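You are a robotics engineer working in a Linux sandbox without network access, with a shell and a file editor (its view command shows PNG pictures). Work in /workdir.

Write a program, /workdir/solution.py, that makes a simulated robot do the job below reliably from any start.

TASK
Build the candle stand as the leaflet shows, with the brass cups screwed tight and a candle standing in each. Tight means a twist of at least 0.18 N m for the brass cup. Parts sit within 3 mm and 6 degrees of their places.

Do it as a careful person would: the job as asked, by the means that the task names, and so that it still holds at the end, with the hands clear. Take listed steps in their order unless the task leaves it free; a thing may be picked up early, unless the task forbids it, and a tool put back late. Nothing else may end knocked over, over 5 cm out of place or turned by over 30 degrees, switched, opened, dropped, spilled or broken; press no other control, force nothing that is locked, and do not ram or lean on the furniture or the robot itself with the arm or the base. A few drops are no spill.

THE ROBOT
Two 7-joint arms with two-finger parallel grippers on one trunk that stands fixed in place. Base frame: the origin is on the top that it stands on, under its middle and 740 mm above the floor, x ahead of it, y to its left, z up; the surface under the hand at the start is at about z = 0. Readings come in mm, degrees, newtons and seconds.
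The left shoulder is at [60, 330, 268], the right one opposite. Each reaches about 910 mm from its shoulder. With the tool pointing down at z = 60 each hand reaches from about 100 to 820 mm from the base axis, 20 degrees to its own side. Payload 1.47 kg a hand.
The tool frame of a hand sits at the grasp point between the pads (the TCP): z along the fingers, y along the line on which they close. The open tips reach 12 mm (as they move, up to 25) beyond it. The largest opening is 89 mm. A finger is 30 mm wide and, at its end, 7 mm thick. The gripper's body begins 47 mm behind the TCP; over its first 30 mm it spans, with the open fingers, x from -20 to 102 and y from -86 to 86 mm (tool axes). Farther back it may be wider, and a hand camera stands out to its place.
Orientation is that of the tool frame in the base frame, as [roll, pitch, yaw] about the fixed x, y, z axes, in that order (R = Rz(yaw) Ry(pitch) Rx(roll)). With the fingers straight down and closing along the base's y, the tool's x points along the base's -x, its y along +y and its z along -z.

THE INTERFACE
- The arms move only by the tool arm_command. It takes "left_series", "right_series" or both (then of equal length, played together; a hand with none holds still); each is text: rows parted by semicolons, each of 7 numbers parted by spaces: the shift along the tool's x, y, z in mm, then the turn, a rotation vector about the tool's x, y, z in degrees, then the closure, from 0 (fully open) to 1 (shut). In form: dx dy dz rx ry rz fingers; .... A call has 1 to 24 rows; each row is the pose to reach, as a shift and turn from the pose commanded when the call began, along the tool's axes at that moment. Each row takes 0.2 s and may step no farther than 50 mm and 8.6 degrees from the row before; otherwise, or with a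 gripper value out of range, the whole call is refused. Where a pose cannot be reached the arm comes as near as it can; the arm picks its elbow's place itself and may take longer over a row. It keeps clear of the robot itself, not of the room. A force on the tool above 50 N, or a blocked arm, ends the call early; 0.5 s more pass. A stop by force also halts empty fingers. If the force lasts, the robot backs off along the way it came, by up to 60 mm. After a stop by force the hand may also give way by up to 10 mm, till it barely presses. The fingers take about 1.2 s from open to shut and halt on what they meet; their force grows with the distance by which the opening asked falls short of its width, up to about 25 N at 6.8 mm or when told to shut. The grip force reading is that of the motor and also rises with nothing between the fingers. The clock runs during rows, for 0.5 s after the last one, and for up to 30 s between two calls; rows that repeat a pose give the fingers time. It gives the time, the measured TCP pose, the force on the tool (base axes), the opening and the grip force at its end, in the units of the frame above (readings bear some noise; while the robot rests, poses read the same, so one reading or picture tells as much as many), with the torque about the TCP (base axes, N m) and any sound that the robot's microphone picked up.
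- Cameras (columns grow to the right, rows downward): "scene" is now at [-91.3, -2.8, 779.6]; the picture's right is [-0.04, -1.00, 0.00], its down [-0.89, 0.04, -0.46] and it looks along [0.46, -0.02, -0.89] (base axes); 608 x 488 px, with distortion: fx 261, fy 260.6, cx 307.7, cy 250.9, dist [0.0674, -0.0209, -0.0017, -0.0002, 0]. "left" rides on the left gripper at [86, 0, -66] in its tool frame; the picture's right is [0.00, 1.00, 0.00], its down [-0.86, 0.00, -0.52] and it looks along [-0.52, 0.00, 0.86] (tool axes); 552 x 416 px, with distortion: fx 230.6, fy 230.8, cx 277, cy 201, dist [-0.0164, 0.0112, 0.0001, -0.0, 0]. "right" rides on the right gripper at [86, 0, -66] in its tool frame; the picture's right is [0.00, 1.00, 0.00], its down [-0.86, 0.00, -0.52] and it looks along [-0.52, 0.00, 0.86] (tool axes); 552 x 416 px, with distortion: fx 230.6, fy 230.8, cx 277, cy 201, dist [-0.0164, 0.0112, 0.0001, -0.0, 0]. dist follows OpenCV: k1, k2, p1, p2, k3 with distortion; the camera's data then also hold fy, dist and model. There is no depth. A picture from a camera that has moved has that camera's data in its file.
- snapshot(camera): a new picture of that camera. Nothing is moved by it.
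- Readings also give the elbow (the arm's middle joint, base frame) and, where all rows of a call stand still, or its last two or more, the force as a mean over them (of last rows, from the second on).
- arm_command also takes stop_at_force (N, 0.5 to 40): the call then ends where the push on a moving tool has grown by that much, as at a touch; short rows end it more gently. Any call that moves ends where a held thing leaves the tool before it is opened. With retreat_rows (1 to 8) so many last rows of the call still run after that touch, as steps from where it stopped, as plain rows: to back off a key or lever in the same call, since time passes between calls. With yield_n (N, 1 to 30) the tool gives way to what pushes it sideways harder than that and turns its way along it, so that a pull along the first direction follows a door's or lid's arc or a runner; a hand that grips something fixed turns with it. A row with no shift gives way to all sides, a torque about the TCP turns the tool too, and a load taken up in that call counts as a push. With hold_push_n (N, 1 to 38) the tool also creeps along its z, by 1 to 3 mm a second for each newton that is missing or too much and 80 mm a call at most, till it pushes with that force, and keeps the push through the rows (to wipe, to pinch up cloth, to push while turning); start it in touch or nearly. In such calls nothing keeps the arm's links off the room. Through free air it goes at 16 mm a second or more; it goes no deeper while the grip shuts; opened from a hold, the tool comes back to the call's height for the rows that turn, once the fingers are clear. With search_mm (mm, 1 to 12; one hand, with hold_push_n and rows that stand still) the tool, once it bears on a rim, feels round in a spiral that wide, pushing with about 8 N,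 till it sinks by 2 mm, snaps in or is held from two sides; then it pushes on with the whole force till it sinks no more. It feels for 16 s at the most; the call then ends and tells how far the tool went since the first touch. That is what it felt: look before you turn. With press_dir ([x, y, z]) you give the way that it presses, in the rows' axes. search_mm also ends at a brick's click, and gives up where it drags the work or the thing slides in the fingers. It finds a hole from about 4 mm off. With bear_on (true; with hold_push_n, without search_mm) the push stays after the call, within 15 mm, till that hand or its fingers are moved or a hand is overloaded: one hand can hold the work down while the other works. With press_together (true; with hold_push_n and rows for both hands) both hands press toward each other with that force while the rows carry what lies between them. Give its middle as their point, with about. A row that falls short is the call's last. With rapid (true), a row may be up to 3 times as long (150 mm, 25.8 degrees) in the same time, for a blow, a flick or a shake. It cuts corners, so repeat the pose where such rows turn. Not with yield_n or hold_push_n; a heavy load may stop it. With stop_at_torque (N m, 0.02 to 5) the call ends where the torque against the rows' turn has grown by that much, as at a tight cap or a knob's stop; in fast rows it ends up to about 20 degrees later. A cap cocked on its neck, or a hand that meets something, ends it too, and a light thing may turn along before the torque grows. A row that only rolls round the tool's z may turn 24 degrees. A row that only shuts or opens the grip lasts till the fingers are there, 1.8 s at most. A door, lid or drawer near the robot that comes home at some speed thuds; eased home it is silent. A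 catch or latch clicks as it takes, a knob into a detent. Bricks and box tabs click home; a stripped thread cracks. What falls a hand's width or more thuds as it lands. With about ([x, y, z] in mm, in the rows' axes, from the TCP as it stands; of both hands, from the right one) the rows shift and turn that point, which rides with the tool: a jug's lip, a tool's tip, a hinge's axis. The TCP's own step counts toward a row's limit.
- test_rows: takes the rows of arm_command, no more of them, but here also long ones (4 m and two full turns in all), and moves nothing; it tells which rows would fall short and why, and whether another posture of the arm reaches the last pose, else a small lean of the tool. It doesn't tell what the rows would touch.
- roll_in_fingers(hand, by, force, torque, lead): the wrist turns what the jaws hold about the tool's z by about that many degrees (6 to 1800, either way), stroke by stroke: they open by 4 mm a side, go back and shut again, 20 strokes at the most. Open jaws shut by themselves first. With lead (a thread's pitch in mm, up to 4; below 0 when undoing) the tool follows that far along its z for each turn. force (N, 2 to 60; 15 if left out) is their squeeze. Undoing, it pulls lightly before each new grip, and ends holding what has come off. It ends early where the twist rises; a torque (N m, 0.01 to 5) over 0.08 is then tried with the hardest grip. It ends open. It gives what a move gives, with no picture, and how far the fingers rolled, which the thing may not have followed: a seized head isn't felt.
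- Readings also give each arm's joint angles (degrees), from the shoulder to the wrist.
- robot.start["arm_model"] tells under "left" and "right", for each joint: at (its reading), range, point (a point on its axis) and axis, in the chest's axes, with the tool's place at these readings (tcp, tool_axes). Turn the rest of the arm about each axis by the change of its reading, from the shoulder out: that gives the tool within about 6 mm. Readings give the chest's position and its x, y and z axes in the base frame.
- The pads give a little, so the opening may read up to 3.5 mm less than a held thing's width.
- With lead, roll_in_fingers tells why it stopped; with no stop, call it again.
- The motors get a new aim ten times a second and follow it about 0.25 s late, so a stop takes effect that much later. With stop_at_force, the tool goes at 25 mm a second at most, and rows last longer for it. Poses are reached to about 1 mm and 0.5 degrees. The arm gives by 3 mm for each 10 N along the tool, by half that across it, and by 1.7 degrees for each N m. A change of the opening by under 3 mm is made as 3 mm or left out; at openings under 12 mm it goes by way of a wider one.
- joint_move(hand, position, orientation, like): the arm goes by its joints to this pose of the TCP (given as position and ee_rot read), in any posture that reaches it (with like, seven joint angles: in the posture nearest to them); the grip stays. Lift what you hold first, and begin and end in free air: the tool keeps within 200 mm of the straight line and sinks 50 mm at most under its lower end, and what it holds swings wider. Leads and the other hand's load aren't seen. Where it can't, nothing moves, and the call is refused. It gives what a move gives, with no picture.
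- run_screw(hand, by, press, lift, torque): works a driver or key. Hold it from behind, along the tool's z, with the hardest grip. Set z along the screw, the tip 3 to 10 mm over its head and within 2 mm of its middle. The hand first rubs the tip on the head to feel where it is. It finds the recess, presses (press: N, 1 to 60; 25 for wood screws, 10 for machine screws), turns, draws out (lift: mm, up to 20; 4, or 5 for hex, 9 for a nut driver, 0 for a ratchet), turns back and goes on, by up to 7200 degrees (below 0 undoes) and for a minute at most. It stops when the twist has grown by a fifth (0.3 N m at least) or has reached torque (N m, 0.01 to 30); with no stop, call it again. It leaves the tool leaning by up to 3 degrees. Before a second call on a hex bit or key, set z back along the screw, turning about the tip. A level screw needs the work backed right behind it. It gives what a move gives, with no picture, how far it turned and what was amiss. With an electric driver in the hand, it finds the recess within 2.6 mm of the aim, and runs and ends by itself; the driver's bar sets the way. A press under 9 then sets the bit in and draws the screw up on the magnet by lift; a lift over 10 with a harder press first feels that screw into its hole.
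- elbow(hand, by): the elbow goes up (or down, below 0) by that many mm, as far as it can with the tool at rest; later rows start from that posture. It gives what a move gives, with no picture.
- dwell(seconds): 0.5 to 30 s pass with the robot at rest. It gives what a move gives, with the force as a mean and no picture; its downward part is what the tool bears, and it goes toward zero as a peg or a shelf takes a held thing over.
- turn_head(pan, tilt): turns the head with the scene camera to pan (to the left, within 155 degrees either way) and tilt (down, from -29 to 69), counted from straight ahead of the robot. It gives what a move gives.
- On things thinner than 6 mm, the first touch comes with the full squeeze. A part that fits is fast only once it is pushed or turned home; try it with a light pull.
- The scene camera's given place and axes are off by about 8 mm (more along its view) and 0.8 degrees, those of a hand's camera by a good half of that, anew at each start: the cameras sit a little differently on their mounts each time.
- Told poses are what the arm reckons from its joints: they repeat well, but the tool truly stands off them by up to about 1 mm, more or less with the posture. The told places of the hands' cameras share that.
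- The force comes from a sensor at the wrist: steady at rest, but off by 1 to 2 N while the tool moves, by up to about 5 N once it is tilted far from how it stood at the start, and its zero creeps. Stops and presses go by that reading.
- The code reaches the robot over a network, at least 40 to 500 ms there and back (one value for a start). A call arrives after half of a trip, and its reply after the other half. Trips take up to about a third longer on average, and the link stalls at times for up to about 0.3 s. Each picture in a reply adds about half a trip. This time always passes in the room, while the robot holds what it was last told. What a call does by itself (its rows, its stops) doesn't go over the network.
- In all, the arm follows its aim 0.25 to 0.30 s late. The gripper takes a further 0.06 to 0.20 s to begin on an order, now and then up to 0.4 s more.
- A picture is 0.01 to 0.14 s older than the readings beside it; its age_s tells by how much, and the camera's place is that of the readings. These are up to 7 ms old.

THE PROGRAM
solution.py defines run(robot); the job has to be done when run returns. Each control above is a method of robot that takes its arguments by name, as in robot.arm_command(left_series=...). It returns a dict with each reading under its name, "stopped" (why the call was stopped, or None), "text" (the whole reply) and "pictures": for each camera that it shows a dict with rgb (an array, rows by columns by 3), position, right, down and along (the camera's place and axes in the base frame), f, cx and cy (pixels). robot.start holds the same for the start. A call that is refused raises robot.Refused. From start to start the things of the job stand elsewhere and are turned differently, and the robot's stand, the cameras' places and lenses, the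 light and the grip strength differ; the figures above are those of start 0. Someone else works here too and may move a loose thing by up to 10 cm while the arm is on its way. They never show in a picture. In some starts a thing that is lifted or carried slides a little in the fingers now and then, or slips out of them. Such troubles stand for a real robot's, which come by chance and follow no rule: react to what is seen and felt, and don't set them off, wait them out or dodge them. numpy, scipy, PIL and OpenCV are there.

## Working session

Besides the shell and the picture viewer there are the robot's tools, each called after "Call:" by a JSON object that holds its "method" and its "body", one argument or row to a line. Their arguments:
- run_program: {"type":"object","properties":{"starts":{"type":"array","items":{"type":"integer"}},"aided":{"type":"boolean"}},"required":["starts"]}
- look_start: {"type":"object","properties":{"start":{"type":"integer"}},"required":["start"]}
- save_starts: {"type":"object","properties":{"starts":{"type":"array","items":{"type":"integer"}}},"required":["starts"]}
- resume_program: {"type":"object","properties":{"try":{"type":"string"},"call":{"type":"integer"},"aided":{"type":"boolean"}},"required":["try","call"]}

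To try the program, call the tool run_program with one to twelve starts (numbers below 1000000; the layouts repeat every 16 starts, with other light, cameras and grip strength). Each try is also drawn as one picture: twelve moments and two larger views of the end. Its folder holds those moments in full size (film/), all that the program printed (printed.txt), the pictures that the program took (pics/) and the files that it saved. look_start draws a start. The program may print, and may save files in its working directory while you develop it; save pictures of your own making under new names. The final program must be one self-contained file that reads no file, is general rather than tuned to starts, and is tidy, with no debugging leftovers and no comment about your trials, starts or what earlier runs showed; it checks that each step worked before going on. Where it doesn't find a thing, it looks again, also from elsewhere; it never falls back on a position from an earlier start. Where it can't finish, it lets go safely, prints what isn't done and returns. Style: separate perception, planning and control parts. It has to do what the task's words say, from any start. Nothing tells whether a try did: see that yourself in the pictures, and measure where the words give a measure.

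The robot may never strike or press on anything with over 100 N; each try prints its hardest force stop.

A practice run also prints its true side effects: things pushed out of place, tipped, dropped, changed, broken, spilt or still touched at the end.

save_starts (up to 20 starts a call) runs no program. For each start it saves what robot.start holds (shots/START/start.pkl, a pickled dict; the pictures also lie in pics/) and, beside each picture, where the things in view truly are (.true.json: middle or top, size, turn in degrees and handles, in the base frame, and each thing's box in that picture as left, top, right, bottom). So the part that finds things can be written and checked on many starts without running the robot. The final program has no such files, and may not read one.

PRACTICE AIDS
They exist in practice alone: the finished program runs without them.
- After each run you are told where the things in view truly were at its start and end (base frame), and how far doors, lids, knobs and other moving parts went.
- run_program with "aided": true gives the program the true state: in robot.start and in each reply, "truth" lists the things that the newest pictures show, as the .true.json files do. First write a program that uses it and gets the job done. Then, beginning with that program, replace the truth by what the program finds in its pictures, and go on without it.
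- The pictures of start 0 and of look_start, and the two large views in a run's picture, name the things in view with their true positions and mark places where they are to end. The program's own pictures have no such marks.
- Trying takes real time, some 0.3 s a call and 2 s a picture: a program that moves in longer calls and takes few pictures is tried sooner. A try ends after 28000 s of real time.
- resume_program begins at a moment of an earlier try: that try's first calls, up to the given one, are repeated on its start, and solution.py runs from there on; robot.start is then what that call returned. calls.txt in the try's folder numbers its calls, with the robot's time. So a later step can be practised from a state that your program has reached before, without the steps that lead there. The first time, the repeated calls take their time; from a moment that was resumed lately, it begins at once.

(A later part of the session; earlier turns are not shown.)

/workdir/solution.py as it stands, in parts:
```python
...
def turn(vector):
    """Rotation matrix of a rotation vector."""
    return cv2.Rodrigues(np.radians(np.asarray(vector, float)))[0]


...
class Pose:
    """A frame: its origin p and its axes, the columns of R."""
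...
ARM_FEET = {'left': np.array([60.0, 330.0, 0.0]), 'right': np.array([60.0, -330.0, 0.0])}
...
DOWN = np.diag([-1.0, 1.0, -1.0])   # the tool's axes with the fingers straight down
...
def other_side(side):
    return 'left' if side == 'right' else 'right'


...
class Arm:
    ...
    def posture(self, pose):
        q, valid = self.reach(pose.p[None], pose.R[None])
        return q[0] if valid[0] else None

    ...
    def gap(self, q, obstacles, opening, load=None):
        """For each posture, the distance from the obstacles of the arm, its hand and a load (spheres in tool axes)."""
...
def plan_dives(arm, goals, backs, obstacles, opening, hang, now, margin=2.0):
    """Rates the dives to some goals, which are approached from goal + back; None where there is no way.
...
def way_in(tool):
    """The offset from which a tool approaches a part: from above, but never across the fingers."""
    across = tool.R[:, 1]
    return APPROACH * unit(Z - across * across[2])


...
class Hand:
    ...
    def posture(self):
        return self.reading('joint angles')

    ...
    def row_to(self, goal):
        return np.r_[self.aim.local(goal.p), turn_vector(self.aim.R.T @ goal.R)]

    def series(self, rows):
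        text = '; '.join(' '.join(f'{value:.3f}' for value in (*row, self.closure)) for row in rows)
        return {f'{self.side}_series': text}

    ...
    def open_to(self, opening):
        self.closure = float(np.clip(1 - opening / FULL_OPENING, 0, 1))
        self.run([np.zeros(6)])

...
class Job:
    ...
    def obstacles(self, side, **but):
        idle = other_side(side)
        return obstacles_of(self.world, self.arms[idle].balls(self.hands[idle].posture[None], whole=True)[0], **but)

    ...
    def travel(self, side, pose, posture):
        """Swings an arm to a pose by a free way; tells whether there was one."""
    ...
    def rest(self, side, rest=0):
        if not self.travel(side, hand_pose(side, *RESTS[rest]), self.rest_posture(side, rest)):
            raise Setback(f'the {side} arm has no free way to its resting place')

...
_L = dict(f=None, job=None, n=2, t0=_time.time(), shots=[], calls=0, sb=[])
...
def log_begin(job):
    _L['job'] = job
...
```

```bash
cd /workdir; grep -h -B1 -E "REFUSED|would fall short|out of reach" runs/01[234]_start*/log.txt | grep -E "REFUSED|fall short|out of reach" | sed -E 's/  +/ /g' | cut -c1-260 | sed -E 's/^[0-9]+ //' | sort | uniq -c | sort -rn | head -50
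```

```text
      3 REFUSED it found no way there; nothing moved [ 87.3 -3.8 -0. 120.8 -0. 62.9 -2.7]
      3 REFUSED it found no way there; nothing moved [ 87.3 -3.5 0. 120.6 -0. 62.9 -2.7]
      3 REFUSED it found no way there; nothing moved [ 86.5 -3.6 0. 120.7 0. 62.9 -3.5]
      3 REFUSED it found no way there; nothing moved [ 86.3 -3.4 0. 120.4 -0. 63. -3.7]
      3 REFUSED it found no way there; nothing moved [ 78. 19.9 0. 101.7 27.6 32.6 103.5]
      3 REFUSED it found no way there; nothing moved [ 76.7 38. -0. 65.3 10.7 70.3 -59.6]
      3 REFUSED it found no way there; nothing moved [ 76.6 30.3 -0. 79.1 9.4 58.8 -151. ]
      1 test right hand would fall short: row 2 (row 2: the arm would meet the robot's body; short by 29.0 mm and 0.0 degrees; no clear posture reaches the last pose from here; it does with the tool turned by [19.
      1 test right hand would fall short: row 2 (row 2: the arm would meet the robot's body; short by 29.0 mm and 0.0 degrees; no clear posture reaches the last pose from here; it does with the tool turned by [1.0
      1 test left hand would fall short: row 2 (row 2: the arm would meet the robot's body; short by 6.0 mm and 0.0 degrees; no clear posture reaches the last pose from here; it does with the tool turned by [-11.0
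      1 test left hand would fall short: row 1, 2 (row 1: the arm would meet the robot's body; short by 78.0 mm and 0.0 degrees; no clear posture reaches the last pose from here; it does with the tool turned by [-
      1 test left hand would fall short: row 1, 2 (row 1: the arm would meet the robot's body; short by 22.0 mm and 0.0 degrees; another posture of the arm reaches the last pose)
      1 test left hand would fall short: row 1, 2 (row 1: the arm would meet the robot's body; short by 18.0 mm and 0.0 degrees; another posture of the arm reaches the last pose)
      1 test left hand would fall short: row 1, 2 (row 1: the arm would meet the robot's body; short by 15.0 mm and 0.0 degrees; another posture of the arm reaches the last pose)
      1 test left hand would fall short: row 1, 2 (row 1: the arm would meet the other arm; short by 138.0 mm and 0.0 degrees; no clear posture reaches the last pose from here)
      1 test left hand would fall short: row 1, 2 (row 1: the arm would meet the other arm; short by 138.0 mm and 0.0 degrees; another posture of the arm reaches the last pose)
      1 . 181 arm_c r [101.2, -235.5, 42.9] w 39.6 F [0.4, -0.3, -1.1] q [ 59 -14 4 170 3 62 0] right hand out of reach, approached as far as the arm can: row 1 (row 1: the arm would meet the robot's body; short by 26.0 mm and 0.0 degrees)
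      1 . 179 arm_c r [101.2, -235.5, 42.9] w 39.6 F [0.6, -0.4, -1.4] q [ 59 -14 4 170 3 62 0] right hand out of reach, approached as far as the arm can: row 1 (row 1: the arm would meet the robot's body; short by 26.0 mm and 0.0 degrees)
      1 . 178 arm_c r [101.2, -235.5, 42.9] w 39.6 F [0.5, -0.4, -1.5] q [ 59 -14 4 170 3 62 0] right hand out of reach, approached as far as the arm can: row 1 (row 1: the arm would meet the robot's body; short by 26.0 mm and 0.0 degrees)
      1 . 177 arm_c r [101.2, -235.5, 42.9] w 39.6 F [0.4, -0.4, -1.4] q [ 59 -14 4 170 3 62 0] right hand out of reach, approached as far as the arm can: row 1 (row 1: the arm would meet the robot's body; short by 26.0 mm and 0.0 degrees)
      1 . 176 arm_c r [101.2, -235.5, 42.9] w 39.6 F [0.6, -0.4, -1.5] q [ 59 -14 4 170 3 62 0] right hand out of reach, approached as far as the arm can: row 1 (row 1: the arm would meet the robot's body; short by 26.0 mm and 0.0 degrees)
      1 . 175 arm_c r [101.2, -235.5, 42.9] w 39.6 F [0.4, -0.4, -1.2] q [ 59 -14 4 170 3 62 0] right hand out of reach, approached as far as the arm can: row 1 (row 1: the arm would meet the robot's body; short by 26.0 mm and 0.0 degrees)
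      1 . 174 arm_c r [101.2, -235.5, 42.9] w 39.6 F [0.7, -0.4, -1.5] q [ 59 -14 4 170 3 62 0] right hand out of reach, approached as far as the arm can: row 1 (row 1: the arm would meet the robot's body; short by 26.0 mm and 0.0 degrees)
      1 . 173 arm_c r [101.2, -235.5, 42.9] w 39.6 F [0.5, -0.1, -1.4] q [ 59 -14 4 170 3 62 0] right hand out of reach, approached as far as the arm can: row 1 (row 1: the arm would meet the robot's body; short by 26.0 mm and 0.0 degrees)
      1 . 172 arm_c r [101.2, -235.5, 43.0] w 39.6 F [0.4, -0.4, -1.2] q [ 59 -14 4 169 3 62 0] right hand out of reach, approached as far as the arm can: row 2 (row 2: the arm would meet the robot's body; short by 15.0 mm and 0.0 degrees)
```

```bash
cd /workdir; cat dev/build.py; cat > dev/x_self.py <<'E'


def run(robot):
    job = Job(robot); log_begin(job); _L['until'] = 1e9
    rng = np.random.default_rng(int(abs(robot.start['pictures']['scene']['rgb'].astype(int).sum()) % 100000))
    out = []
    job.rest('left'); job.rest('right')
    def goal_at(xy, z, heading, lean): return Pose([*xy, z], turn(Z * heading) @ turn(Y * lean) @ DOWN)
    for side in ('right', 'left'):
        arm, hand = job.arms[side], job.hands[side]; hand.open_to(58); done = 0
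        while done < 22:
            centre = [ARM_FEET[side], ARM_FEET[side], np.zeros(3), ARM_FEET[other_side(side)]][rng.integers(4)]
            a = rng.uniform(-np.pi, np.pi); xy = centre[:2] + rng.uniform(80, 220) * np.array([np.cos(a), np.sin(a)])
            if xy[0] < -60 or abs(xy[1]) > 480: continue
            heading, lean = rng.uniform(0, 360), rng.uniform(-50, 50) * (rng.random() < 0.7)
            ob = job.obstacles(side); g = goal_at(xy, 32, heading, lean)
            dive, = plan_dives(arm, [g], way_in(g), ob, 58, 45, hand.posture, margin=-5)
            if not dive or arm.gap(dive.posture[None], ob, 58)[0] < 2: continue
            try: ok = job.travel(side, dive.hover, dive.posture)
            except Setback as e: ok = False
            out.append(dict(kind='hover', side=side, ok=ok, q=dive.posture, now=hand.posture))
            done += 0.4
            if not ok: continue
            done += 0.6; tests = 0
            for k in range(60):
                g2 = g if k == 0 else goal_at(xy + rng.uniform(-45, 45, 2), 32, heading + rng.uniform(-35, 35), np.clip(lean + rng.uniform(-15, 15), -55, 55))
                d, = plan_dives(arm, [g2], way_in(g2), ob, 58, 45, hand.posture, margin=-8)
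                if not d or abs(d.posture[6] - hand.posture[6]) > 90: continue
                poses = [Pose(d.hover.p + (d.near.p - d.hover.p) * t, g2.R) for t in np.linspace(0, 1, 11)] + [Pose(d.near.p + (g2.p - d.near.p) * t, g2.R) for t in (0.25, 0.5, 0.75, 1)]
                reply = robot.test_rows(**hand.series([hand.row_to(p) for p in poses]))
                out.append(dict(kind='test', side=side, q=hand.posture, poses=[(p.p, p.R) for p in poses], text=reply['text'][:300]))
                tests += 1
                if tests > 7: break
            _pickle.dump((robot.start['arm_model'], robot.start['chest position'], robot.start['chest axes'], out), open('self.pkl', 'wb'))
        job.rest(side)
    print(len(out))
E
python3 dev/build.py dev/x_self.py; tail -5 solution.py
```

```text
import sys,glob,re
src=''.join(open(f).read() for f in sorted(glob.glob('/workdir/src/*.py')))
if 'final' in sys.argv: src=''.join(l for l in src.splitlines(True) if not l.rstrip().endswith('#DEV'))
else: src+=open('/workdir/dev/hook.py').read()+''.join(open(a).read() for a in sys.argv[1:])
open('/workdir/solution.py','w').write(src); compile(src,'solution.py','exec'); print(len(src.splitlines()),'lines')
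2427 lines
                tests += 1
                if tests > 7: break
            _pickle.dump((robot.start['arm_model'], robot.start['chest position'], robot.start['chest axes'], out), open('self.pkl', 'wb'))
        job.rest(side)
    print(len(out))
```

```bash
cd /workdir; ls; wc -l src/*.py; cat dev/x_self.py; cat dev/hook.py; cat dev/build.py
```

```text
dev
pics
runs
shots
solution.py
src
src_013
start0
   191 src/a_common.py
   220 src/b_vision.py
   388 src/c_detect.py
   260 src/d_world.py
   594 src/e_plan.py
   127 src/f_control.py
   563 src/g_job.py
  2343 total


def run(robot):
    job = Job(robot); log_begin(job); _L['until'] = 1e9
    rng = np.random.default_rng(int(abs(robot.start['pictures']['scene']['rgb'].astype(int).sum()) % 100000))
    out = []
    job.rest('left'); job.rest('right')
    def goal_at(xy, z, heading, lean): return Pose([*xy, z], turn(Z * heading) @ turn(Y * lean) @ DOWN)
    for side in ('right', 'left'):
        arm, hand = job.arms[side], job.hands[side]; hand.open_to(58); done = 0
        while done < 22:
            centre = [ARM_FEET[side], ARM_FEET[side], np.zeros(3), ARM_FEET[other_side(side)]][rng.integers(4)]
            a = rng.uniform(-np.pi, np.pi); xy = centre[:2] + rng.uniform(80, 220) * np.array([np.cos(a), np.sin(a)])
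            if xy[0] < -60 or abs(xy[1]) > 480: continue
            heading, lean = rng.uniform(0, 360), rng.uniform(-50, 50) * (rng.random() < 0.7)
            ob = job.obstacles(side); g = goal_at(xy, 32, heading, lean)
            dive, = plan_dives(arm, [g], way_in(g), ob, 58, 45, hand.posture, margin=-5)
            if not dive or arm.gap(dive.posture[None], ob, 58)[0] < 2: continue
            try: ok = job.travel(side, dive.hover, dive.posture)
            except Setback as e: ok = False
            out.append(dict(kind='hover', side=side, ok=ok, q=dive.posture, now=hand.posture))
            done += 0.4
            if not ok: continue
            done += 0.6; tests = 0
            for k in range(60):
                g2 = g if k == 0 else goal_at(xy + rng.uniform(-45, 45, 2), 32, heading + rng.uniform(-35, 35), np.clip(lean + rng.uniform(-15, 15), -55, 55))
                d, = plan_dives(arm, [g2], way_in(g2), ob, 58, 45, hand.posture, margin=-8)
                if not d or abs(d.posture[6] - hand.posture[6]) > 90: continue
                poses = [Pose(d.hover.p + (d.near.p - d.hover.p) * t, g2.R) for t in np.linspace(0, 1, 11)] + [Pose(d.near.p + (g2.p - d.near.p) * t, g2.R) for t in (0.25, 0.5, 0.75, 1)]
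                reply = robot.test_rows(**hand.series([hand.row_to(p) for p in poses]))
                out.append(dict(kind='test', side=side, q=hand.posture, poses=[(p.p, p.R) for p in poses], text=reply['text'][:300]))
                tests += 1
                if tests > 7: break
            _pickle.dump((robot.start['arm_model'], robot.start['chest position'], robot.start['chest axes'], out), open('self.pkl', 'wb'))
        job.rest(side)
    print(len(out))


import time as _time, pickle as _pickle, traceback as _tb
np.set_printoptions(precision=1, suppress=True, linewidth=250)
_L = dict(f=None, job=None, n=2, t0=_time.time(), shots=[], calls=0, sb=[])
def log(*a):
    if _L['f'] is None: _L['f'] = open('log.txt', 'w', buffering=1)
    t = _L['job'].link.readings['clock'] if _L['job'] else 0
    if a[0] == 'SETBACK': _L['sb'].append('%.0f %s' % (t, str(a[1])[:60]))
    print('%.0f' % t, *a, file=_L['f'])
def log_call(link, control, args):
    _L['calls'] += 1
    r = link.readings; side = args.get('hand') or [k for k in args if k.endswith('_series')][0].split('_')[0]
    extra = [l[:170] for l in r['text'].split('\n') if not l.startswith(('left_', 'right_', 'clock', 'chest', 'head', 'left joints', 'right joints', 'truth'))]
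    opts = {k: v for k, v in args.items() if k not in ('hand', 'position', 'orientation', 'like', 'press_dir') and not k.endswith('_series')}
    log('  .', _L['calls'], control[:5], side[0], r[side + '_position'], 'w', r[side + '_width'], 'F', r[side + '_ft_force'], 'q', np.round(r[side + '_joint angles']).astype(int), opts or '', *extra)
def log_shot(hand, reply):
    _L['n'] += 1; _L['calls'] += 1
    job = _L['job']; ld = job.load
    truth = [(t['name'], t['centre'], t['yaw'], t['tilt']) for t in reply.get('truth', [])]
    pic = {k: v for k, v in reply['pictures'][hand.side].items() if k != 'rgb'}
    w = job.world
    _L['shots'].append(dict(n=_L['n'], side=hand.side, pic=pic, tool=(hand.pose.p, hand.pose.R), w=hand.opening, truth=truth,
        load=ld and (ld.kind, ld.grip.p, ld.grip.R), stand=w.stand and (w.stand.p, w.stand.R), seated=[w.seats.index(s) for s in w.seated],
        loose=[(s.kind, s.pose.p, s.pose.R) for s in w.loose], clock=job.link.readings['clock'], rider=w.rider))
    near = [t for t in truth if np.linalg.norm(np.array(t[1][:2]) - hand.pose.p[:2]) < 40 or t[0].endswith('base')]
    log('  pic', _L['n'], hand.side[0], *['%s%s y%.0f T%s' % (t[0].split()[-1], [int(v) for v in t[1]], t[2], t[3]) for t in near])
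    _dump()
def _dump():
    job = _L['job']; w = job.world
    _pickle.dump(dict(shots=_L['shots'], cams={s: (c.mount, c.tint) for s, c in job.cameras.items()},
        board=w.board and (w.board.pose.p, w.board.pose.R, w.board.half), room=w.room and (w.room.far, w.room.right, w.room.left, w.room.leaflet), rack=w.rack and (w.rack.p, w.rack.R)), open('shots.pkl', 'wb'))
def log_world(w):
    log('WORLD stand', w.stand.p, 'tilt %.1f' % w.stand.tilt, 'missing', w.missing(), *['%s%s T%.0f q%.2f' % (s.kind, s.pose.p.round().astype(int), s.pose.tilt, s.quality) for s in w.loose])
def log_begin(job):
    _L['job'] = job
def log_end(job):
    _dump()
    print('t %.0f wall %.0f cpu %.0f' % (job.link.readings['clock'], _time.time() - _L['t0'], _time.process_time()), *_L['sb'][:8], sep='|')
class _Abort(Exception): pass
_log0, _run0 = log, run
def log(*a):
    _log0(*a)
    if _L['job'] and (len(_L['sb']) > _L.get('most', 12) or _L['job'].link.readings['clock'] > _L.get('until', 1400) or sum('tight' in s for s in _L['sb']) > 1): raise _Abort()
def run(robot):
    try: _run0(robot)
    except _Abort:
        print('ABORTED'); log_end(_L['job'])
import sys,glob,re
src=''.join(open(f).read() for f in sorted(glob.glob('/workdir/src/*.py')))
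if 'final' in sys.argv: src=''.join(l for l in src.splitlines(True) if not l.rstrip().endswith('#DEV'))
else: src+=open('/workdir/dev/hook.py').read()+''.join(open(a).read() for a in sys.argv[1:])
open('/workdir/solution.py','w').write(src); compile(src,'solution.py','exec'); print(len(src.splitlines()),'lines')
```

```bash
cd /workdir; cat src/a_common.py src/e_plan.py
```

```text
"""Builds the candle stand: beads threaded on three rods, brass cups screwed on, candles set in.

Lengths are in mm and angles in degrees, in the robot's base frame unless said otherwise.
"""
import copy
import itertools
from dataclasses import dataclass, field, replace

import cv2
import numpy as np
from scipy.optimize import least_squares
from scipy.sparse.csgraph import dijkstra
from scipy.spatial.distance import cdist
from scipy.spatial.transform import Rotation

# ======================================================================================
# Geometry
# ======================================================================================

X, Y, Z = np.eye(3)


def unit(v):
    return v / max(np.linalg.norm(v), 1e-9)


def turn(vector):
    """Rotation matrix of a rotation vector."""
    return cv2.Rodrigues(np.radians(np.asarray(vector, float)))[0]


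def turn_vector(matrix):
    return Rotation.from_matrix(matrix).as_rotvec(degrees=True)


def angle_between(a, b):
    return float(np.degrees(np.arccos(np.clip(unit(a) @ unit(b), -1, 1))))


def swing(a, b):
    """The shortest rotation that takes direction a to direction b."""
    normal = np.cross(a, b)
    if np.linalg.norm(normal) < 1e-6:
        normal = np.cross(a, X if abs(a[0]) < 0.9 else Y)
    return turn(unit(normal) * angle_between(a, b))


def nearest_rotation(matrix):
    u, _, vt = np.linalg.svd(np.asarray(matrix, float))
    return u @ vt


class Pose:
    """A frame: its origin p and its axes, the columns of R."""

    def __init__(self, p=(0, 0, 0), R=np.eye(3)):
        self.p = np.array(p, float)
        self.R = R

    def __matmul__(self, other):
        return Pose(self.apply(other.p), self.R @ other.R)

    def apply(self, points):
        return np.asarray(points, float) @ self.R.T + self.p

    def local(self, points):
        return (np.asarray(points, float) - self.p) @ self.R

    def inverse(self):
        return Pose(-self.p @ self.R, self.R.T)

    def shifted(self, by):
        return Pose(self.p + by, self.R)

    def nudged(self, step):
        """Shifted by step[:3] and turned about its own origin by step[3:]."""
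        return Pose(self.p + step[:3], turn(step[3:]) @ self.R)

    @property
    def axis(self):
        return self.R[:, 2]

    @property
    def tilt(self):
        return angle_between(self.axis, Z)


def lathe(*profile):
    """Points on a turned body with this (radius, height) profile."""
    a = np.linspace(0, 2 * np.pi, 40, endpoint=False)
    return np.vstack([np.c_[r * np.cos(a), r * np.sin(a), np.full(len(a), z)] for r, z in profile])


def block(xs, ys, zs):
    return np.array(list(itertools.product(xs, ys, zs)), float)


# ======================================================================================
# The kit
# ======================================================================================

@dataclass
class Shape:
    """A body made of convex pieces; a part lies about its middle, with its bore along z."""
    paint: str
    pieces: list            # point clouds
    height: float = 0.0
    radius: float = 0.0
    bore: tuple = None      # radius and height of the dark opening on top
    two_way: bool = False   # either end may be up

    def __post_init__(self):
        self.cloud = np.vstack(self.pieces)

    def moved(self, by):
        return Shape(self.paint, [piece + by for piece in self.pieces])


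SHAPES = {
    'knob': Shape('pine', [lathe((11, -17), (17.3, -13.5), (18.2, -8.5), (16.5, -3.5), (10, 1)),
                           lathe((10, 1), (8.7, 6.5)), lathe((8.7, 6.5), (11.7, 12.5), (11.6, 15.3), (8.5, 17))],
                  34, 18, (4.6, 15.6)),
    'ball': Shape('grey', [lathe((7, -18), (15.2, -13), (18.9, -6.5), (20, 0), (18.9, 6.5), (15.2, 13), (7, 18))],
                  36, 20, (4.55, 17.1), True),
    'disc': Shape('grey', [lathe((17, -10), (23.2, -5.2), (24, 0), (23.2, 5.2), (17, 10))], 20, 24, (4.55, 9.1), True),
    'cup': Shape('brass', [lathe((8.7, -18), (8.7, -8)), lathe((12, -8), (19.8, -4.7), (19.8, -3.7)),
                           lathe((13.4, -5), (13.4, 15), (14.5, 16.6))], 36, 20, (12.25, 16.6)),
    'candle': Shape('red', [lathe((10, -55), (10.5, -54), (10.5, 38), (8.1, 50), (2.3, 55.5))], 110, 10.5),
}
BEADS = ('knob', 'ball', 'disc')
BOARD_TOP = 9.0
RACK_HALF, RACK_TOP, RACK_DEPTH = np.array([89.0, 23.0]), 29.0, 16.0
CUP_DEPTH = 20.0
THREAD_PITCH = 1.25

# The stand's frame lies in the middle of the base's top face, with x along the row of rods.
BASE_HALF, BASE_HEIGHT = np.array([150.0, 42.5]), 28.0
ROD_SPOTS = (-100.0, 0.0, 100.0)
ROD_LENGTHS = (79.0, 119.0, 79.0)
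BASE = Shape('dark', [np.vstack([block((-147.5, 147.5), (-40, 40), (0, -28)),
                                 block((-150, 150), (-40, 40), (-2.5, -25.5)),
                                 block((-147.5, 147.5), (-42.5, 42.5), (-2.5, -25.5))])])


def rod_feet(stand):
    return stand.apply(np.outer(ROD_SPOTS, X))


@dataclass(frozen=True)
class Seat:
    """A part's place on the stand: its rod, and how high its lower end stands over the base."""
    kind: str
    rod: int
    foot: float

    @property
    def head(self):
        return self.foot + SHAPES[self.kind].height

    @property
    def middle(self):
        return np.array([ROD_SPOTS[self.rod], 0.0, (self.foot + self.head) / 2])

    @property
    def entry(self):
        """How far above this place the part first meets its rod, or a candle its cup."""
        return CUP_DEPTH if self.kind == 'candle' else ROD_LENGTHS[self.rod] - self.foot

    @property
    def started(self):
        """How far the part must sink from there before it is sure not to stand on an edge."""
        return 9.0 if self.kind == 'candle' else 3.5

    @property
    def tolerance(self):
        """How near to this place's height a picture must show the part; a candle cannot stick half way."""
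        return 7.0 if self.kind == 'candle' else 4.0

    def __str__(self):
        return f"{self.kind} on the {'middle' if self.rod == 1 else 'outer'} rod"


def leaflet_seats():
    """The places of all parts, in the leaflet's order; within a step the outer rods come first."""
    steps = [('knob', 0), ('knob', 2), ('knob', 1), ('ball', 0), ('ball', 2), ('disc', 1), ('ball', 1), ('disc', 1),
             ('cup', 0), ('cup', 2), ('cup', 1), ('candle', 0), ('candle', 2), ('candle', 1)]
    seats, tops = [], [0.0, 0.0, 0.0]
    for kind, rod in steps:
        seats.append(Seat(kind, rod, tops[rod] - CUP_DEPTH * (kind == 'candle')))
        tops[rod] = seats[-1].head
    return seats


# ======================================================================================
# Planning
# ======================================================================================

DOWN = np.diag([-1.0, 1.0, -1.0])   # the tool's axes with the fingers straight down
HAND_CAMERA = np.array([86.0, 0.0, -66.0])
FULL_OPENING = 88.7
APPROACH = 55.0     # length of the last, straight stretch toward a part
LOOK_GAP = 25.0     # how far over its rod a part is held for the last look
STROKE_STEP = 23.0  # roll of one row when screwing


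def other_side(side):
    return 'left' if side == 'right' else 'right'


def hand_pose(side, position, heading, lean=0.0):
    """A pose given for the right hand, mirrored for the left; its camera looks toward the heading."""
    mirror = 1 if side == 'right' else -1
    return Pose(np.array(position) * (1, mirror, 1), turn(Z * heading * mirror) @ turn(Y * -lean) @ DOWN)


LOOKOUTS = [((470, -70, 320), 180), ((330, -110, 290), 200, -12), ((470, -330, 320), 180),
            ((400, -230, 300), 110), ((400, -230, 260), 50), ((400, -230, 260), -90)]
OTHER_LOOKOUTS = [((430, -200, 230), 150, -25), ((430, -200, 200), 180, 20), ((420, -30, 260), 90),
                  ((420, -380, 260), 215), ((330, -60, 260), 0), ((440, -350, 260), -20)]
RESTS = [((450, -400, 450), 180), ((340, -400, 300), 180), ((330, -420, 600), 180)]


def line_of_balls(a, b, radius):
    count = int(np.linalg.norm(np.subtract(b, a)) / radius) + 2
    return np.c_[np.linspace(a, b, count), np.full(count, radius)]


def part_balls(kind, pose):
    """Spheres (x, y, z, radius) that cover a part."""
    if kind == 'candle':
        return np.array([[*pose.apply(Z * z), r] for z, r in [*((z, 12) for z in range(-46, 39, 12)), (48, 9.5), (60, 5)]])
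    return np.array([[*pose.p, np.linalg.norm(SHAPES[kind].cloud, axis=1).max()]])


def rod_balls(stand, rod):
    foot = X * ROD_SPOTS[rod]
    return line_of_balls(stand.apply(foot), stand.apply(foot + Z * (ROD_LENGTHS[rod] - 4)), 6.0)


BODY_BALLS = np.vstack([[(0, 0, 5, 60)], line_of_balls((0, 0, 40), (-10, 0, 110), 34),
                        line_of_balls((-120, 0, 95), (50, 0, 95), 34), line_of_balls((-10, 0, 110), (-110, 0, 780), 38)] +
                       [line_of_balls(foot, foot + Z * 290, 64) for foot in ARM_FEET.values()])


def box(xs, ys, zs, frame=Pose()):
    """A box that spans these ranges in a frame: its pose and its half sizes."""
    spans = np.array([xs, ys, zs], float)
    return frame @ Pose(spans.mean(1)), np.abs(spans[:, 1] - spans[:, 0]) / 2


def box_distance(local, half):
    beyond = np.abs(local) - half
    return np.linalg.norm(np.maximum(beyond, 0), axis=-1) + np.minimum(beyond.max(-1), 0)


def hand_boxes(opening):
    """The middles and half sizes of boxes that cover a hand, in tool axes."""
    tip, pad, knuckle = finger_tip(opening), opening / 2, 54 + 0.36 * opening
    boxes = [box((-24, 24), (-52, 52), (-80, -45)), box((-38, 38), (-45, 45), (-180, -80)),
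             box((-57, -30), (-18, 18), (-117, -80)), box((72, 108), (-22, 22), (-96, -63)),
             box((36, 85), (-22, 22), (-125, -85))]
    for s in (-1, 1):
        boxes += [box((-15, 15), (s * pad, s * (pad + 7)), (tip - 10, tip)),
                  box((-15, 15), (s * pad, s * (pad + 13)), (tip - 38, tip - 10)),
                  box((-12, 12), (s * (pad - 3), s * (pad + 30)), (tip - 55, tip - 38)),
                  box((-12, 12), (s * 20, s * knuckle), (-85, tip - 55))]
    return np.array([pose.p for pose, _ in boxes]), np.array([half for _, half in boxes])


def tip_points(opening):
    """Points along the edges of the finger tips, in tool axes."""
    pad = opening / 2
    return block(np.linspace(-15, 15, 5), (-pad - 7, -pad, pad, pad + 7), (finger_tip(opening),))


def ground_gap(board, points):
    """How far points lie over the ground, allowing for doubt about its edges."""
    return points[..., 2] - board.ground(points, -3)


@dataclass
class Obstacles:
    balls: np.ndarray
    boxes: list
    board: Board
    top: float      # height of the tallest thing on the table

    def box_gap(self, points):
        return np.min([box_distance(pose.local(points), half) for pose, half in self.boxes], axis=0)

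    def hand_gap(self, p, R, opening):
        """For each pose of a hand, its distance from the obstacles; below 0 also where it meets the ground."""
        middles, halves = hand_boxes(opening)
        corners = (middles[:, None] + halves[:, None] * block((-1, 1), (-1, 1), (-1, 1))).reshape(-1, 3)
        points = p[:, None] + np.vstack([corners, tip_points(opening)]) @ R.transpose(0, 2, 1)
        gap = self.box_gap(points).min(1)
        local = (self.balls[:, :3] - p[:, None]) @ R
        pose, ball = np.nonzero(np.linalg.norm(local + Z * 75, axis=2) < 160 + self.balls[:, 3])
        np.minimum.at(gap, pose, box_distance(local[pose, ball, None] - middles, halves).min(1) - self.balls[ball, 3])
        return np.where(ground_gap(self.board, points).min(1) < 1.0, -1.0, gap)

    def ball_gap(self, balls):
        """For each set of spheres (n x m x 4), its distance from the obstacles."""
        centres, radii = balls[..., :3], balls[..., 3]
        apart = cdist(centres.reshape(-1, 3), self.balls[:, :3]) - self.balls[:, 3]
        return (np.minimum(apart.min(1).reshape(radii.shape), self.box_gap(centres)) - radii).min(1)


def obstacles_of(world, idle_arm, but_part=None, but_rod=None, but_stand=False):
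    """All that a working arm must keep clear of; before the first survey, a cautious guess."""
    room = world.room or Room(730.0, -540.0, 650.0, (730.0, 0.0, 0.0))
    everywhere = (-2000, 2000)
    boxes = [box((room.far - 20, 2000), everywhere, everywhere), box((-2000, -340), everywhere, everywhere),
             box(everywhere, (-2000, room.right + 20), everywhere), box(everywhere, (room.left + 300, 2000), everywhere)]
    foot, *span = room.leaflet
    if span[1] > span[0]:
        boxes.append(box((-12, 120), (span[0] - 10, span[1] + 10), (-60, 320), Pose([foot, 0, 0], turn(Y * 22))))
    things = [part_balls(s.kind, s.pose) for s in world.loose if s is not but_part]
    if world.stand and not but_stand:
        boxes.append(box((-152, 152), (-44, 44), (-BASE_HEIGHT, 1), world.stand))
        things += [rod_balls(world.stand, rod) for rod in range(3) if rod != but_rod]
        things += [part_balls(seat.kind, pose) for seat, pose in world.on_stand(world.stand) if seat.rod != but_rod]
    if world.rack:
        boxes.append(box(*np.outer(RACK_HALF, (-1, 1)), (-RACK_TOP, 1), world.rack))
    tops = [pose.p[2] + SHAPES[seat.kind].height / 2 + 10 for seat, pose in world.on_stand(world.stand or Pose())]
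    return Obstacles(np.vstack(things + [BODY_BALLS, idle_arm + (0, 0, 0, 15)]), boxes,
                     world.board or Board(Pose(), np.full(2, 2000.0)), max(tops + [160.0]))


class Arm:
    """The kinematics of one arm; its methods take many postures at once."""

    def __init__(self, side, start):
        model = start['arm_model'][side]
        chest = Pose(start['chest position'], nearest_rotation(np.transpose(start['chest axes'])))
        self.side = side
        self.reference, self.limits = np.array(model['at']), np.array(model['range'])
        self.points = chest.apply(model['point'])
        self.axes = np.array([unit(chest.R @ axis) for axis in model['axis']])
        self.tool = chest @ Pose(model['tcp'], nearest_rotation(np.transpose(model['tool_axes'])))

    def frames(self, q):
        """The tool's places and axes, and a point on each joint's axis with that axis."""
        R, shift, points, axes = np.tile(np.eye(3), (len(q), 1, 1)), np.zeros((len(q), 3)), [], []
        for point, axis, angle in zip(self.points, self.axes, np.radians(q - self.reference).T[..., None, None]):
            points.append(R @ point + shift)
            axes.append(R @ axis)
            skew = np.cross(np.eye(3), axis)
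            R = R @ (np.eye(3) + np.sin(angle) * skew + (1 - np.cos(angle)) * (skew @ skew))
            shift = points[-1] - R @ point
        return R @ self.tool.p + shift, R @ self.tool.R, np.stack(points, 1), np.stack(axes, 1)

    def follow(self, q, p, R, rounds=5, elbow_up=False):
        """The postures that the least joint motion from q leads to at these poses, and which of them are valid."""
        for _ in range(rounds):
            at, facing, points, axes = self.frames(q)
            miss = np.c_[(p - at) / 300, Rotation.from_matrix(R @ facing.transpose(0, 2, 1)).as_rotvec(),
< truncated lines 358-477 >
...) / 8 + np.clip(110 - q[:, 3], 0, 90) / 40
    cost += np.clip(15 - np.abs(q[:, 5]), 0, 15) / 10
    cost += np.clip(240 - np.linalg.norm((p - ARM_FEET[other_side(arm.side)])[:, :2], axis=1), 0, 100) / 6
    return [Dive(cost[k], Pose(hover[k], R[k]), Pose(near[k], R[k]), goals[k], postures[k])
            if valid[k] and gap[k] > margin else None for k in range(len(goals))]


@dataclass
class Hold:
    """Where a part can be held: the height along its axis that the pads close on, and its width there."""
    line: float
    width: float
    band: tuple = (-np.inf, np.inf)     # heights that the pads must keep between


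HOLDS = {'knob': [Hold(-8.5, 36)], 'ball': [Hold(0, 40)], 'disc': [Hold(0, 48)], 'candle': [Hold(25, 22, (-10, np.inf))],
         'cup': [Hold(12, 29, (-2.5, np.inf)), Hold(-13, 17.4, (-np.inf, -8.5))]}
MOST_TOOL_LEAN = 55.0


@dataclass
class Grasp:
    cost: float
    tool: Pose
    grip: Pose      # the part in tool axes
    width: float

    @property
    def opening(self):
        return self.width + 18


def pad_grips(hold, pitch):
    """The poses of a tool, in a part's frame, that hold it at this pitch, with their costs; best first."""
    R, tip, grips = turn(Y * pitch) @ DOWN, finger_tip(hold.width), []
    for aside, inset in itertools.product((0, -4, 4, -8, 8, -10, 10), (14, 11, 8.5, 7, 6, 5, 4)):
        tool = Pose(Z * hold.line - R @ (aside, 0, tip - inset), R)
        heights = tool.apply(block((-15, 15), (0,), (tip,)))[:, 2]
        if hold.band[0] < heights.min() and heights.max() < hold.band[1]:
            firmness = min(inset, 15 - abs(aside))
            grips.append((0.5 * max(0, 6 - firmness) + 0.08 * (14 - inset) + 0.2 * abs(aside), tool))
    return sorted(grips, key=lambda grip: grip[0])


def grasps(part, board):
    """The ways to take a loose part that keep the fingers off the ground, best first."""
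    found = []
    for end in (1, -1) if SHAPES[part.kind].two_way else (1,):
        axis = end * part.pose.axis
        tilt = angle_between(axis, Z)
        frame = turn(Z * np.degrees(np.arctan2(axis[1], axis[0]))) @ turn(Y * tilt)
        pitches = [p for p in (*np.arange(-180, 180, 7.5), tilt, -tilt) if abs(p) <= 90 or not SHAPES[part.kind].two_way]
        for hold, pitch in itertools.product(HOLDS[part.kind], set(pitches)):
            grips = pad_grips(hold, pitch) if abs(abs(pitch) - tilt) <= MOST_TOOL_LEAN else []
            tips = np.vstack([tip_points(hold.width), tip_points(hold.width + 18)])
            tips = np.array([tool.apply(tips) for _, tool in grips])
            for spin in range(0, 360, 15) if grips else ():
                body = Pose(part.pose.p, frame @ turn(Z * spin))
                R = body.R @ grips[0][1].R
                lean = angle_between(R[:, 2], -Z)
                fits = np.flatnonzero(ground_gap(board, body.apply(tips)).min(1) > 2.2) if lean <= MOST_TOOL_LEAN else []
                shallow = [k for k in fits if grips[k][0] > grips[fits[0]][0] + 0.55 and grips[k][1].p[0] == grips[fits[0]][1].p[0]]
                for cost, tool in (grips[k] for k in [*fits[:1], *shallow[:1]]):
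                    cost += 0.05 * lean + 0.08 * abs(pitch) + 1.5 * (abs(pitch) > 1) + 3 * abs(R[2, 1])
                    found.append(Grasp(cost, body @ tool, tool.inverse(), hold.width))
    return sorted(found + end_grasps(part, board), key=lambda grasp: grasp.cost)


def end_grasps(part, board):
    """The ways to take a lying part by its two ends, which serve only to move it to a better place."""
    height, found = SHAPES[part.kind].height, []
    if part.kind == 'candle' or abs(part.pose.tilt - 90) > 35:
        return []
    for spin, end, inset in itertools.product(range(0, 360, 10), (1, -1), (9, 6, 4)):
        R = turn(Z * spin) @ np.column_stack([Y * end, Z * end, X])
        tool = Pose(R[:, 2] * (inset - finger_tip(height)), R)
        lean = angle_between((part.pose @ tool).axis, -Z)
        if lean < 40 and ground_gap(board, (part.pose @ tool).apply(tip_points(height + 18))).min() > 2:
            found.append(Grasp(12 + 0.05 * lean - 0.3 * inset, part.pose @ tool, tool.inverse(), height))
    return found


def way_in(tool):
    """The offset from which a tool approaches a part: from above, but never across the fingers."""
    across = tool.R[:, 1]
    return APPROACH * unit(Z - across * across[2])


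def way_to(kind, tool):
    return way_in(tool) * (1.3 if kind == 'candle' else 1.0)


def off_body(kind, place):
    """The level shift that takes a part far enough from the robot's body to be lifted; mostly none."""
    low = BODY_BALLS[BODY_BALLS[:, 2] < 300]
    away = (place - low[:, :3]) * (1, 1, 0)
    gaps = np.linalg.norm(away, axis=1) - low[:, 3] - SHAPES[kind].radius
    return unit(away[gaps.argmin()]) * np.clip(40 - gaps.min(), 0, 35)


def off_ground(board, tool, width):
    """A tool pose, raised as far as its fingers need to keep off the ground when they close on this width."""
    tips = tool.apply(np.vstack([tip_points(width), tip_points(width + 18)]))
    return tool.shifted(Z * max(0.0, 2 - ground_gap(board, tips).min()))


def gripped(tool, part, planned):
    """How a part lies in tool axes once the fingers have closed on it, centred it and squared it."""
    axis = part.pose.axis @ tool.R
    axis = planned.axis if abs(planned.axis[1]) > 0.5 else unit(axis * (1, 0, 1)) * np.sign(axis @ planned.axis)
    return Pose(tool.local(part.pose.p) * (1, 0, 1), swing(planned.axis, axis) @ planned.R)


def touched(grip, up, by):
    """A grip, moved along the hand camera's line of sight, for a touch has shown the part that much higher."""
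    sight = grip.p - HAND_CAMERA
    return grip.shifted(by * (sight / (sight @ up) if angle_between(sight, -up) < 60 else up))


def pitch_of(grip):
    return angle_between(grip.axis, -Z)


def can_seat(kind, grip):
    """Whether a part can go to its seat with this grip; a cup must lie on the tool's axis to be screwed."""
    if kind == 'cup':
        return pitch_of(grip) < 4 and abs(grip.p[0]) < 2.5
    return pitch_of(grip) <= MOST_TOOL_LEAN + 5


def hang_of(kind):
    return 100.0 if kind == 'candle' else 45.0


def release_height(seat, grip, width):
    """How far above its seat a bead must be let go, so that the hand keeps off the rod and the stack.

    A candle is lowered till it stands.
    """
    if seat.kind not in BEADS:
        return -3.0 * (seat.kind == 'candle')
    half, (middles, halves) = SHAPES[seat.kind].height / 2, hand_boxes(width)
    lowest = max(0.5, 2 - half - grip.local(tip_points(width))[:, 2].min())
    rod = np.arange(0, seat.entry, 1.0)
    touches = box_distance(grip.apply(np.outer(rod - half, Z))[:, None] - middles, halves).min(1) < 8
    return max(lowest, seat.entry - rod[touches.argmax()]) if touches.any() else lowest


def plan_seating(arm, world, seat, grip, width, obstacles, now):
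    """The dives that bring a part, held with this grip, to its seat; best first."""
    if not can_seat(seat.kind, grip):
        return []
    home, lift = world.seat_pose(seat), release_height(seat, grip, width)
    goals = [home @ Pose(Z * lift, turn(Z * spin)) @ grip.inverse() for spin in range(0, 360, 15)]
    dives = plan_dives(arm, goals, home.axis * (seat.entry - lift + LOOK_GAP), obstacles, width + 14, hang_of(seat.kind), now)
    dives = [dive for dive in dives if dive]
    for dive in dives:
        dive.cost += abs(dive.posture[6]) / 25 * (seat.kind == 'cup')
    return sorted(dives, key=lambda dive: dive.cost)


def free_spots(world, obstacles, kind):
    """Places in the middle of the board where a part can be put down, roomiest first."""
    spots = world.board.pose.apply(block(np.arange(-280, 281, 20), np.arange(-120, 121, 20), (25,)))
    room = obstacles.ball_gap(np.c_[spots, np.zeros(len(spots))][:, None])
    merit = np.minimum(room, 75) - np.abs(spots[:, 1]) / 25 - np.abs(spots[:, 0] - 370) / 25
    return [spots[k] for k in np.argsort(-merit)[:12:4] if room[k] > SHAPES[kind].radius + 12]


RESTING_TILTS = {'knob': (0, 38, 105), 'ball': (0, 39, 60, 80), 'disc': (0,), 'cup': (0, 50, 104), 'candle': (0, 90)}


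def plan_set_down(arm, world, kind, grip, width, obstacles, now):
    """The dives that put a held part down on the board, as nearly upright as the grip allows; best first."""
    board, spots, tool = world.board, free_spots(world, obstacles, kind), grip.inverse()

    def tool_at(spot, attitude):
        return board.resting(SHAPES[kind], spot, attitude) @ tool

    def cost(attitude):
        goal = tool_at(board.pose.p, attitude)
        return off_ground(board, goal, width).p[2] - goal.p[2] + Pose(R=attitude).tilt / 15

    attitudes = [min((turn(Y * tilt) @ turn(Z * roll) for roll in range(0, 360, 5)), key=lambda R: (R @ tool.axis)[2])
                 for tilt in RESTING_TILTS[kind]]
    for attitude in sorted(attitudes, key=cost):
        if spots and angle_between(attitude @ tool.axis, -Z) <= MOST_TOOL_LEAN + 5:
            goals = [off_ground(board, tool_at(spot, turn(Z * spin) @ attitude), width)
                     for spot in spots for spin in range(0, 360, 30)]
            dives = list(filter(None, plan_dives(arm, goals, Z * APPROACH, obstacles, width + 14, hang_of(kind), now)))
            if dives:
                return sorted((replace(dive, cost=dive.cost + cost(attitude)) for dive in dives), key=lambda dive: dive.cost)
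    return []


@dataclass
class Fetch:
    """How to take a part; unless direct, it has to be put down and taken anew before it can be seated."""
    cost: float
    side: str
    rest: int       # where the other arm waits
    part: Sighting
    grasp: Grasp
    dive: Dive
    direct: bool


def plan_fetch(arm, world, part, seat, idle_arm, rest, now, barred):
    """The best way for one arm to take a part for a seat, or None. Barred are tool poses that did not work."""
    picking = obstacles_of(world, idle_arm, but_part=part)
    seating = obstacles_of(world, idle_arm, but_part=part, but_rod=seat.rod)
    options = [g for g in grasps(part, world.ground) if not any(
        np.linalg.norm(g.tool.p - pose.p) < 25 and np.linalg.norm(turn_vector(g.tool.R @ pose.R.T)) < 20 for pose in barred)]
    doubt = 5 * sum(np.linalg.norm(pose.p - part.pose.p) < 50 for pose in barred)
    onward, best = {}, None

    def onward_cost(grasp):
        key = tuple(np.round([*grasp.grip.p, *grasp.grip.axis], 1))
        if key not in onward:
            dives = plan_seating(arm, world, seat, grasp.grip, grasp.width, seating, now)
            if dives:
                onward[key] = dives[0].cost, True
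            else:
                dives = plan_set_down(arm, world, part.kind, grasp.grip, grasp.width, picking, now)
                onward[key] = dives[0].cost + 10 if dives else np.inf, False
        return onward[key]

    for _, group in itertools.groupby(enumerate(options), lambda option: option[0] // 48):
        group = [grasp for _, grasp in group]
        if best and group[0].cost + 1.5 > best.cost:
            break
        backs = np.array([way_to(part.kind, g.tool) for g in group])
        opening = max(g.opening for g in group)
        for grasp, dive in zip(group, plan_dives(arm, [g.tool for g in group], backs, picking, opening, hang_of(part.kind), now)):
            if dive and (best is None or grasp.cost + dive.cost < best.cost):
                cost, direct = onward_cost(grasp)
                cost += grasp.cost + dive.cost
                if cost < (best.cost if best else np.inf):
                    best = Fetch(cost, arm.side, rest, part, grasp, dive, direct)
    return best and replace(best, cost=best.cost + doubt)


def plan_stroke(arm, q, obstacles, opening):
    """How far the hand may roll back and forth from this posture to screw."""
    start, counts = arm.pose(q), []
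    for way in (-1, 1):
        posture, count = q[None], 0
        while count < 12:
            R = start.R @ turn(Z * way * STROKE_STEP * (count + 1))
            posture, valid = arm.follow(posture, start.p[None], R[None])
            if not valid[0] or abs(posture[0, 6]) > 150 or arm.gap(posture, obstacles, opening)[0] < 5:
                break
            count += 1
        counts.append(count)
    back = min(counts[0], max(6, 12 - counts[1]))
    return STROKE_STEP * back, STROKE_STEP * min(counts[1], 12 - back)


def stands_firmly(world):
    """Whether the stand is level and will not tip when its rods are pressed on."""
    if world.stand.tilt > 0.1:
        return False
    if world.stand.p[2] < BASE_HEIGHT + BOARD_TOP / 2:
        return True
    overhang = -world.board.inside(rod_feet(world.stand)).min()
    return 7 * (overhang + 3) < world.board.inside(world.stand.p)


def level_places(world):
    """Poses near by in which the stand lies flat on the board, clear of the loose parts; best first."""
    balls = np.vstack([part_balls(s.kind, s.pose) for s in world.loose] + [BODY_BALLS])
    flat = swing(world.stand.axis, Z) @ world.stand.R
    half = np.r_[BASE_HALF, 500]

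    def room(pose):
        return (box_distance(pose.local(balls[:, :3]), half) - balls[:, 3]).min()

    def moved(shift, spin):
        return Pose([*world.stand.p[:2] + shift, BOARD_TOP + BASE_HEIGHT], turn(Z * spin) @ flat)

    found = []
    for *shift, spin in itertools.product(range(-120, 121, 6), range(-72, 73, 12), range(-48, 49, 6)):
        place = moved(shift, spin)
        inside = world.board.inside(rod_feet(place)).min()
        if inside > 10 and room(place) > 6:
            cost = np.hypot(*shift) / 12 + abs(spin) / 10 + max(0, 45 - inside) / 12 + max(0, 35 - room(place)) / 6
            found.append((cost, shift, spin))
    passable = (moved(shift, spin) for _, shift, spin in sorted(found) if
                min(room(moved(np.multiply(shift, k), spin * k)) for k in (0.25, 0.5, 0.75)) > min(5, room(world.stand) - 1))
    return list(itertools.islice(passable, 5))


STAND_GRIP = Pose(Z * (ROD_LENGTHS[1] - 24), DOWN)    # the tool, in the stand's frame, when it holds the middle rod


def plan_stand_move(arm, world, place, obstacles, now):
    """A dive to the middle rod from which the stand can be carried to a place, or None."""
    grips = [Pose(R=turn(Z * spin)) @ STAND_GRIP for spin in range(0, 360, 15)]
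    back = world.stand.axis * APPROACH
    taking = plan_dives(arm, [world.stand @ grip for grip in grips], back, obstacles, 30, 30, now)
    leaving = plan_dives(arm, [place @ grip for grip in grips], Z * APPROACH, obstacles, 30, 30, now)
    pairs = [(a, b) for a, b in zip(taking, leaving) if a and b and abs(a.posture[6] - b.posture[6]) < 120]
    return min(pairs, key=lambda pair: pair[0].cost + pair[1].cost, default=None)


def aligned(tool, grip, place, axis):
    """The pose nearest to this one in which a tool holds its part at a place, along an axis."""
    part = tool @ grip
    return Pose(place, swing(part.axis, axis) @ part.R) @ grip.inverse()
```

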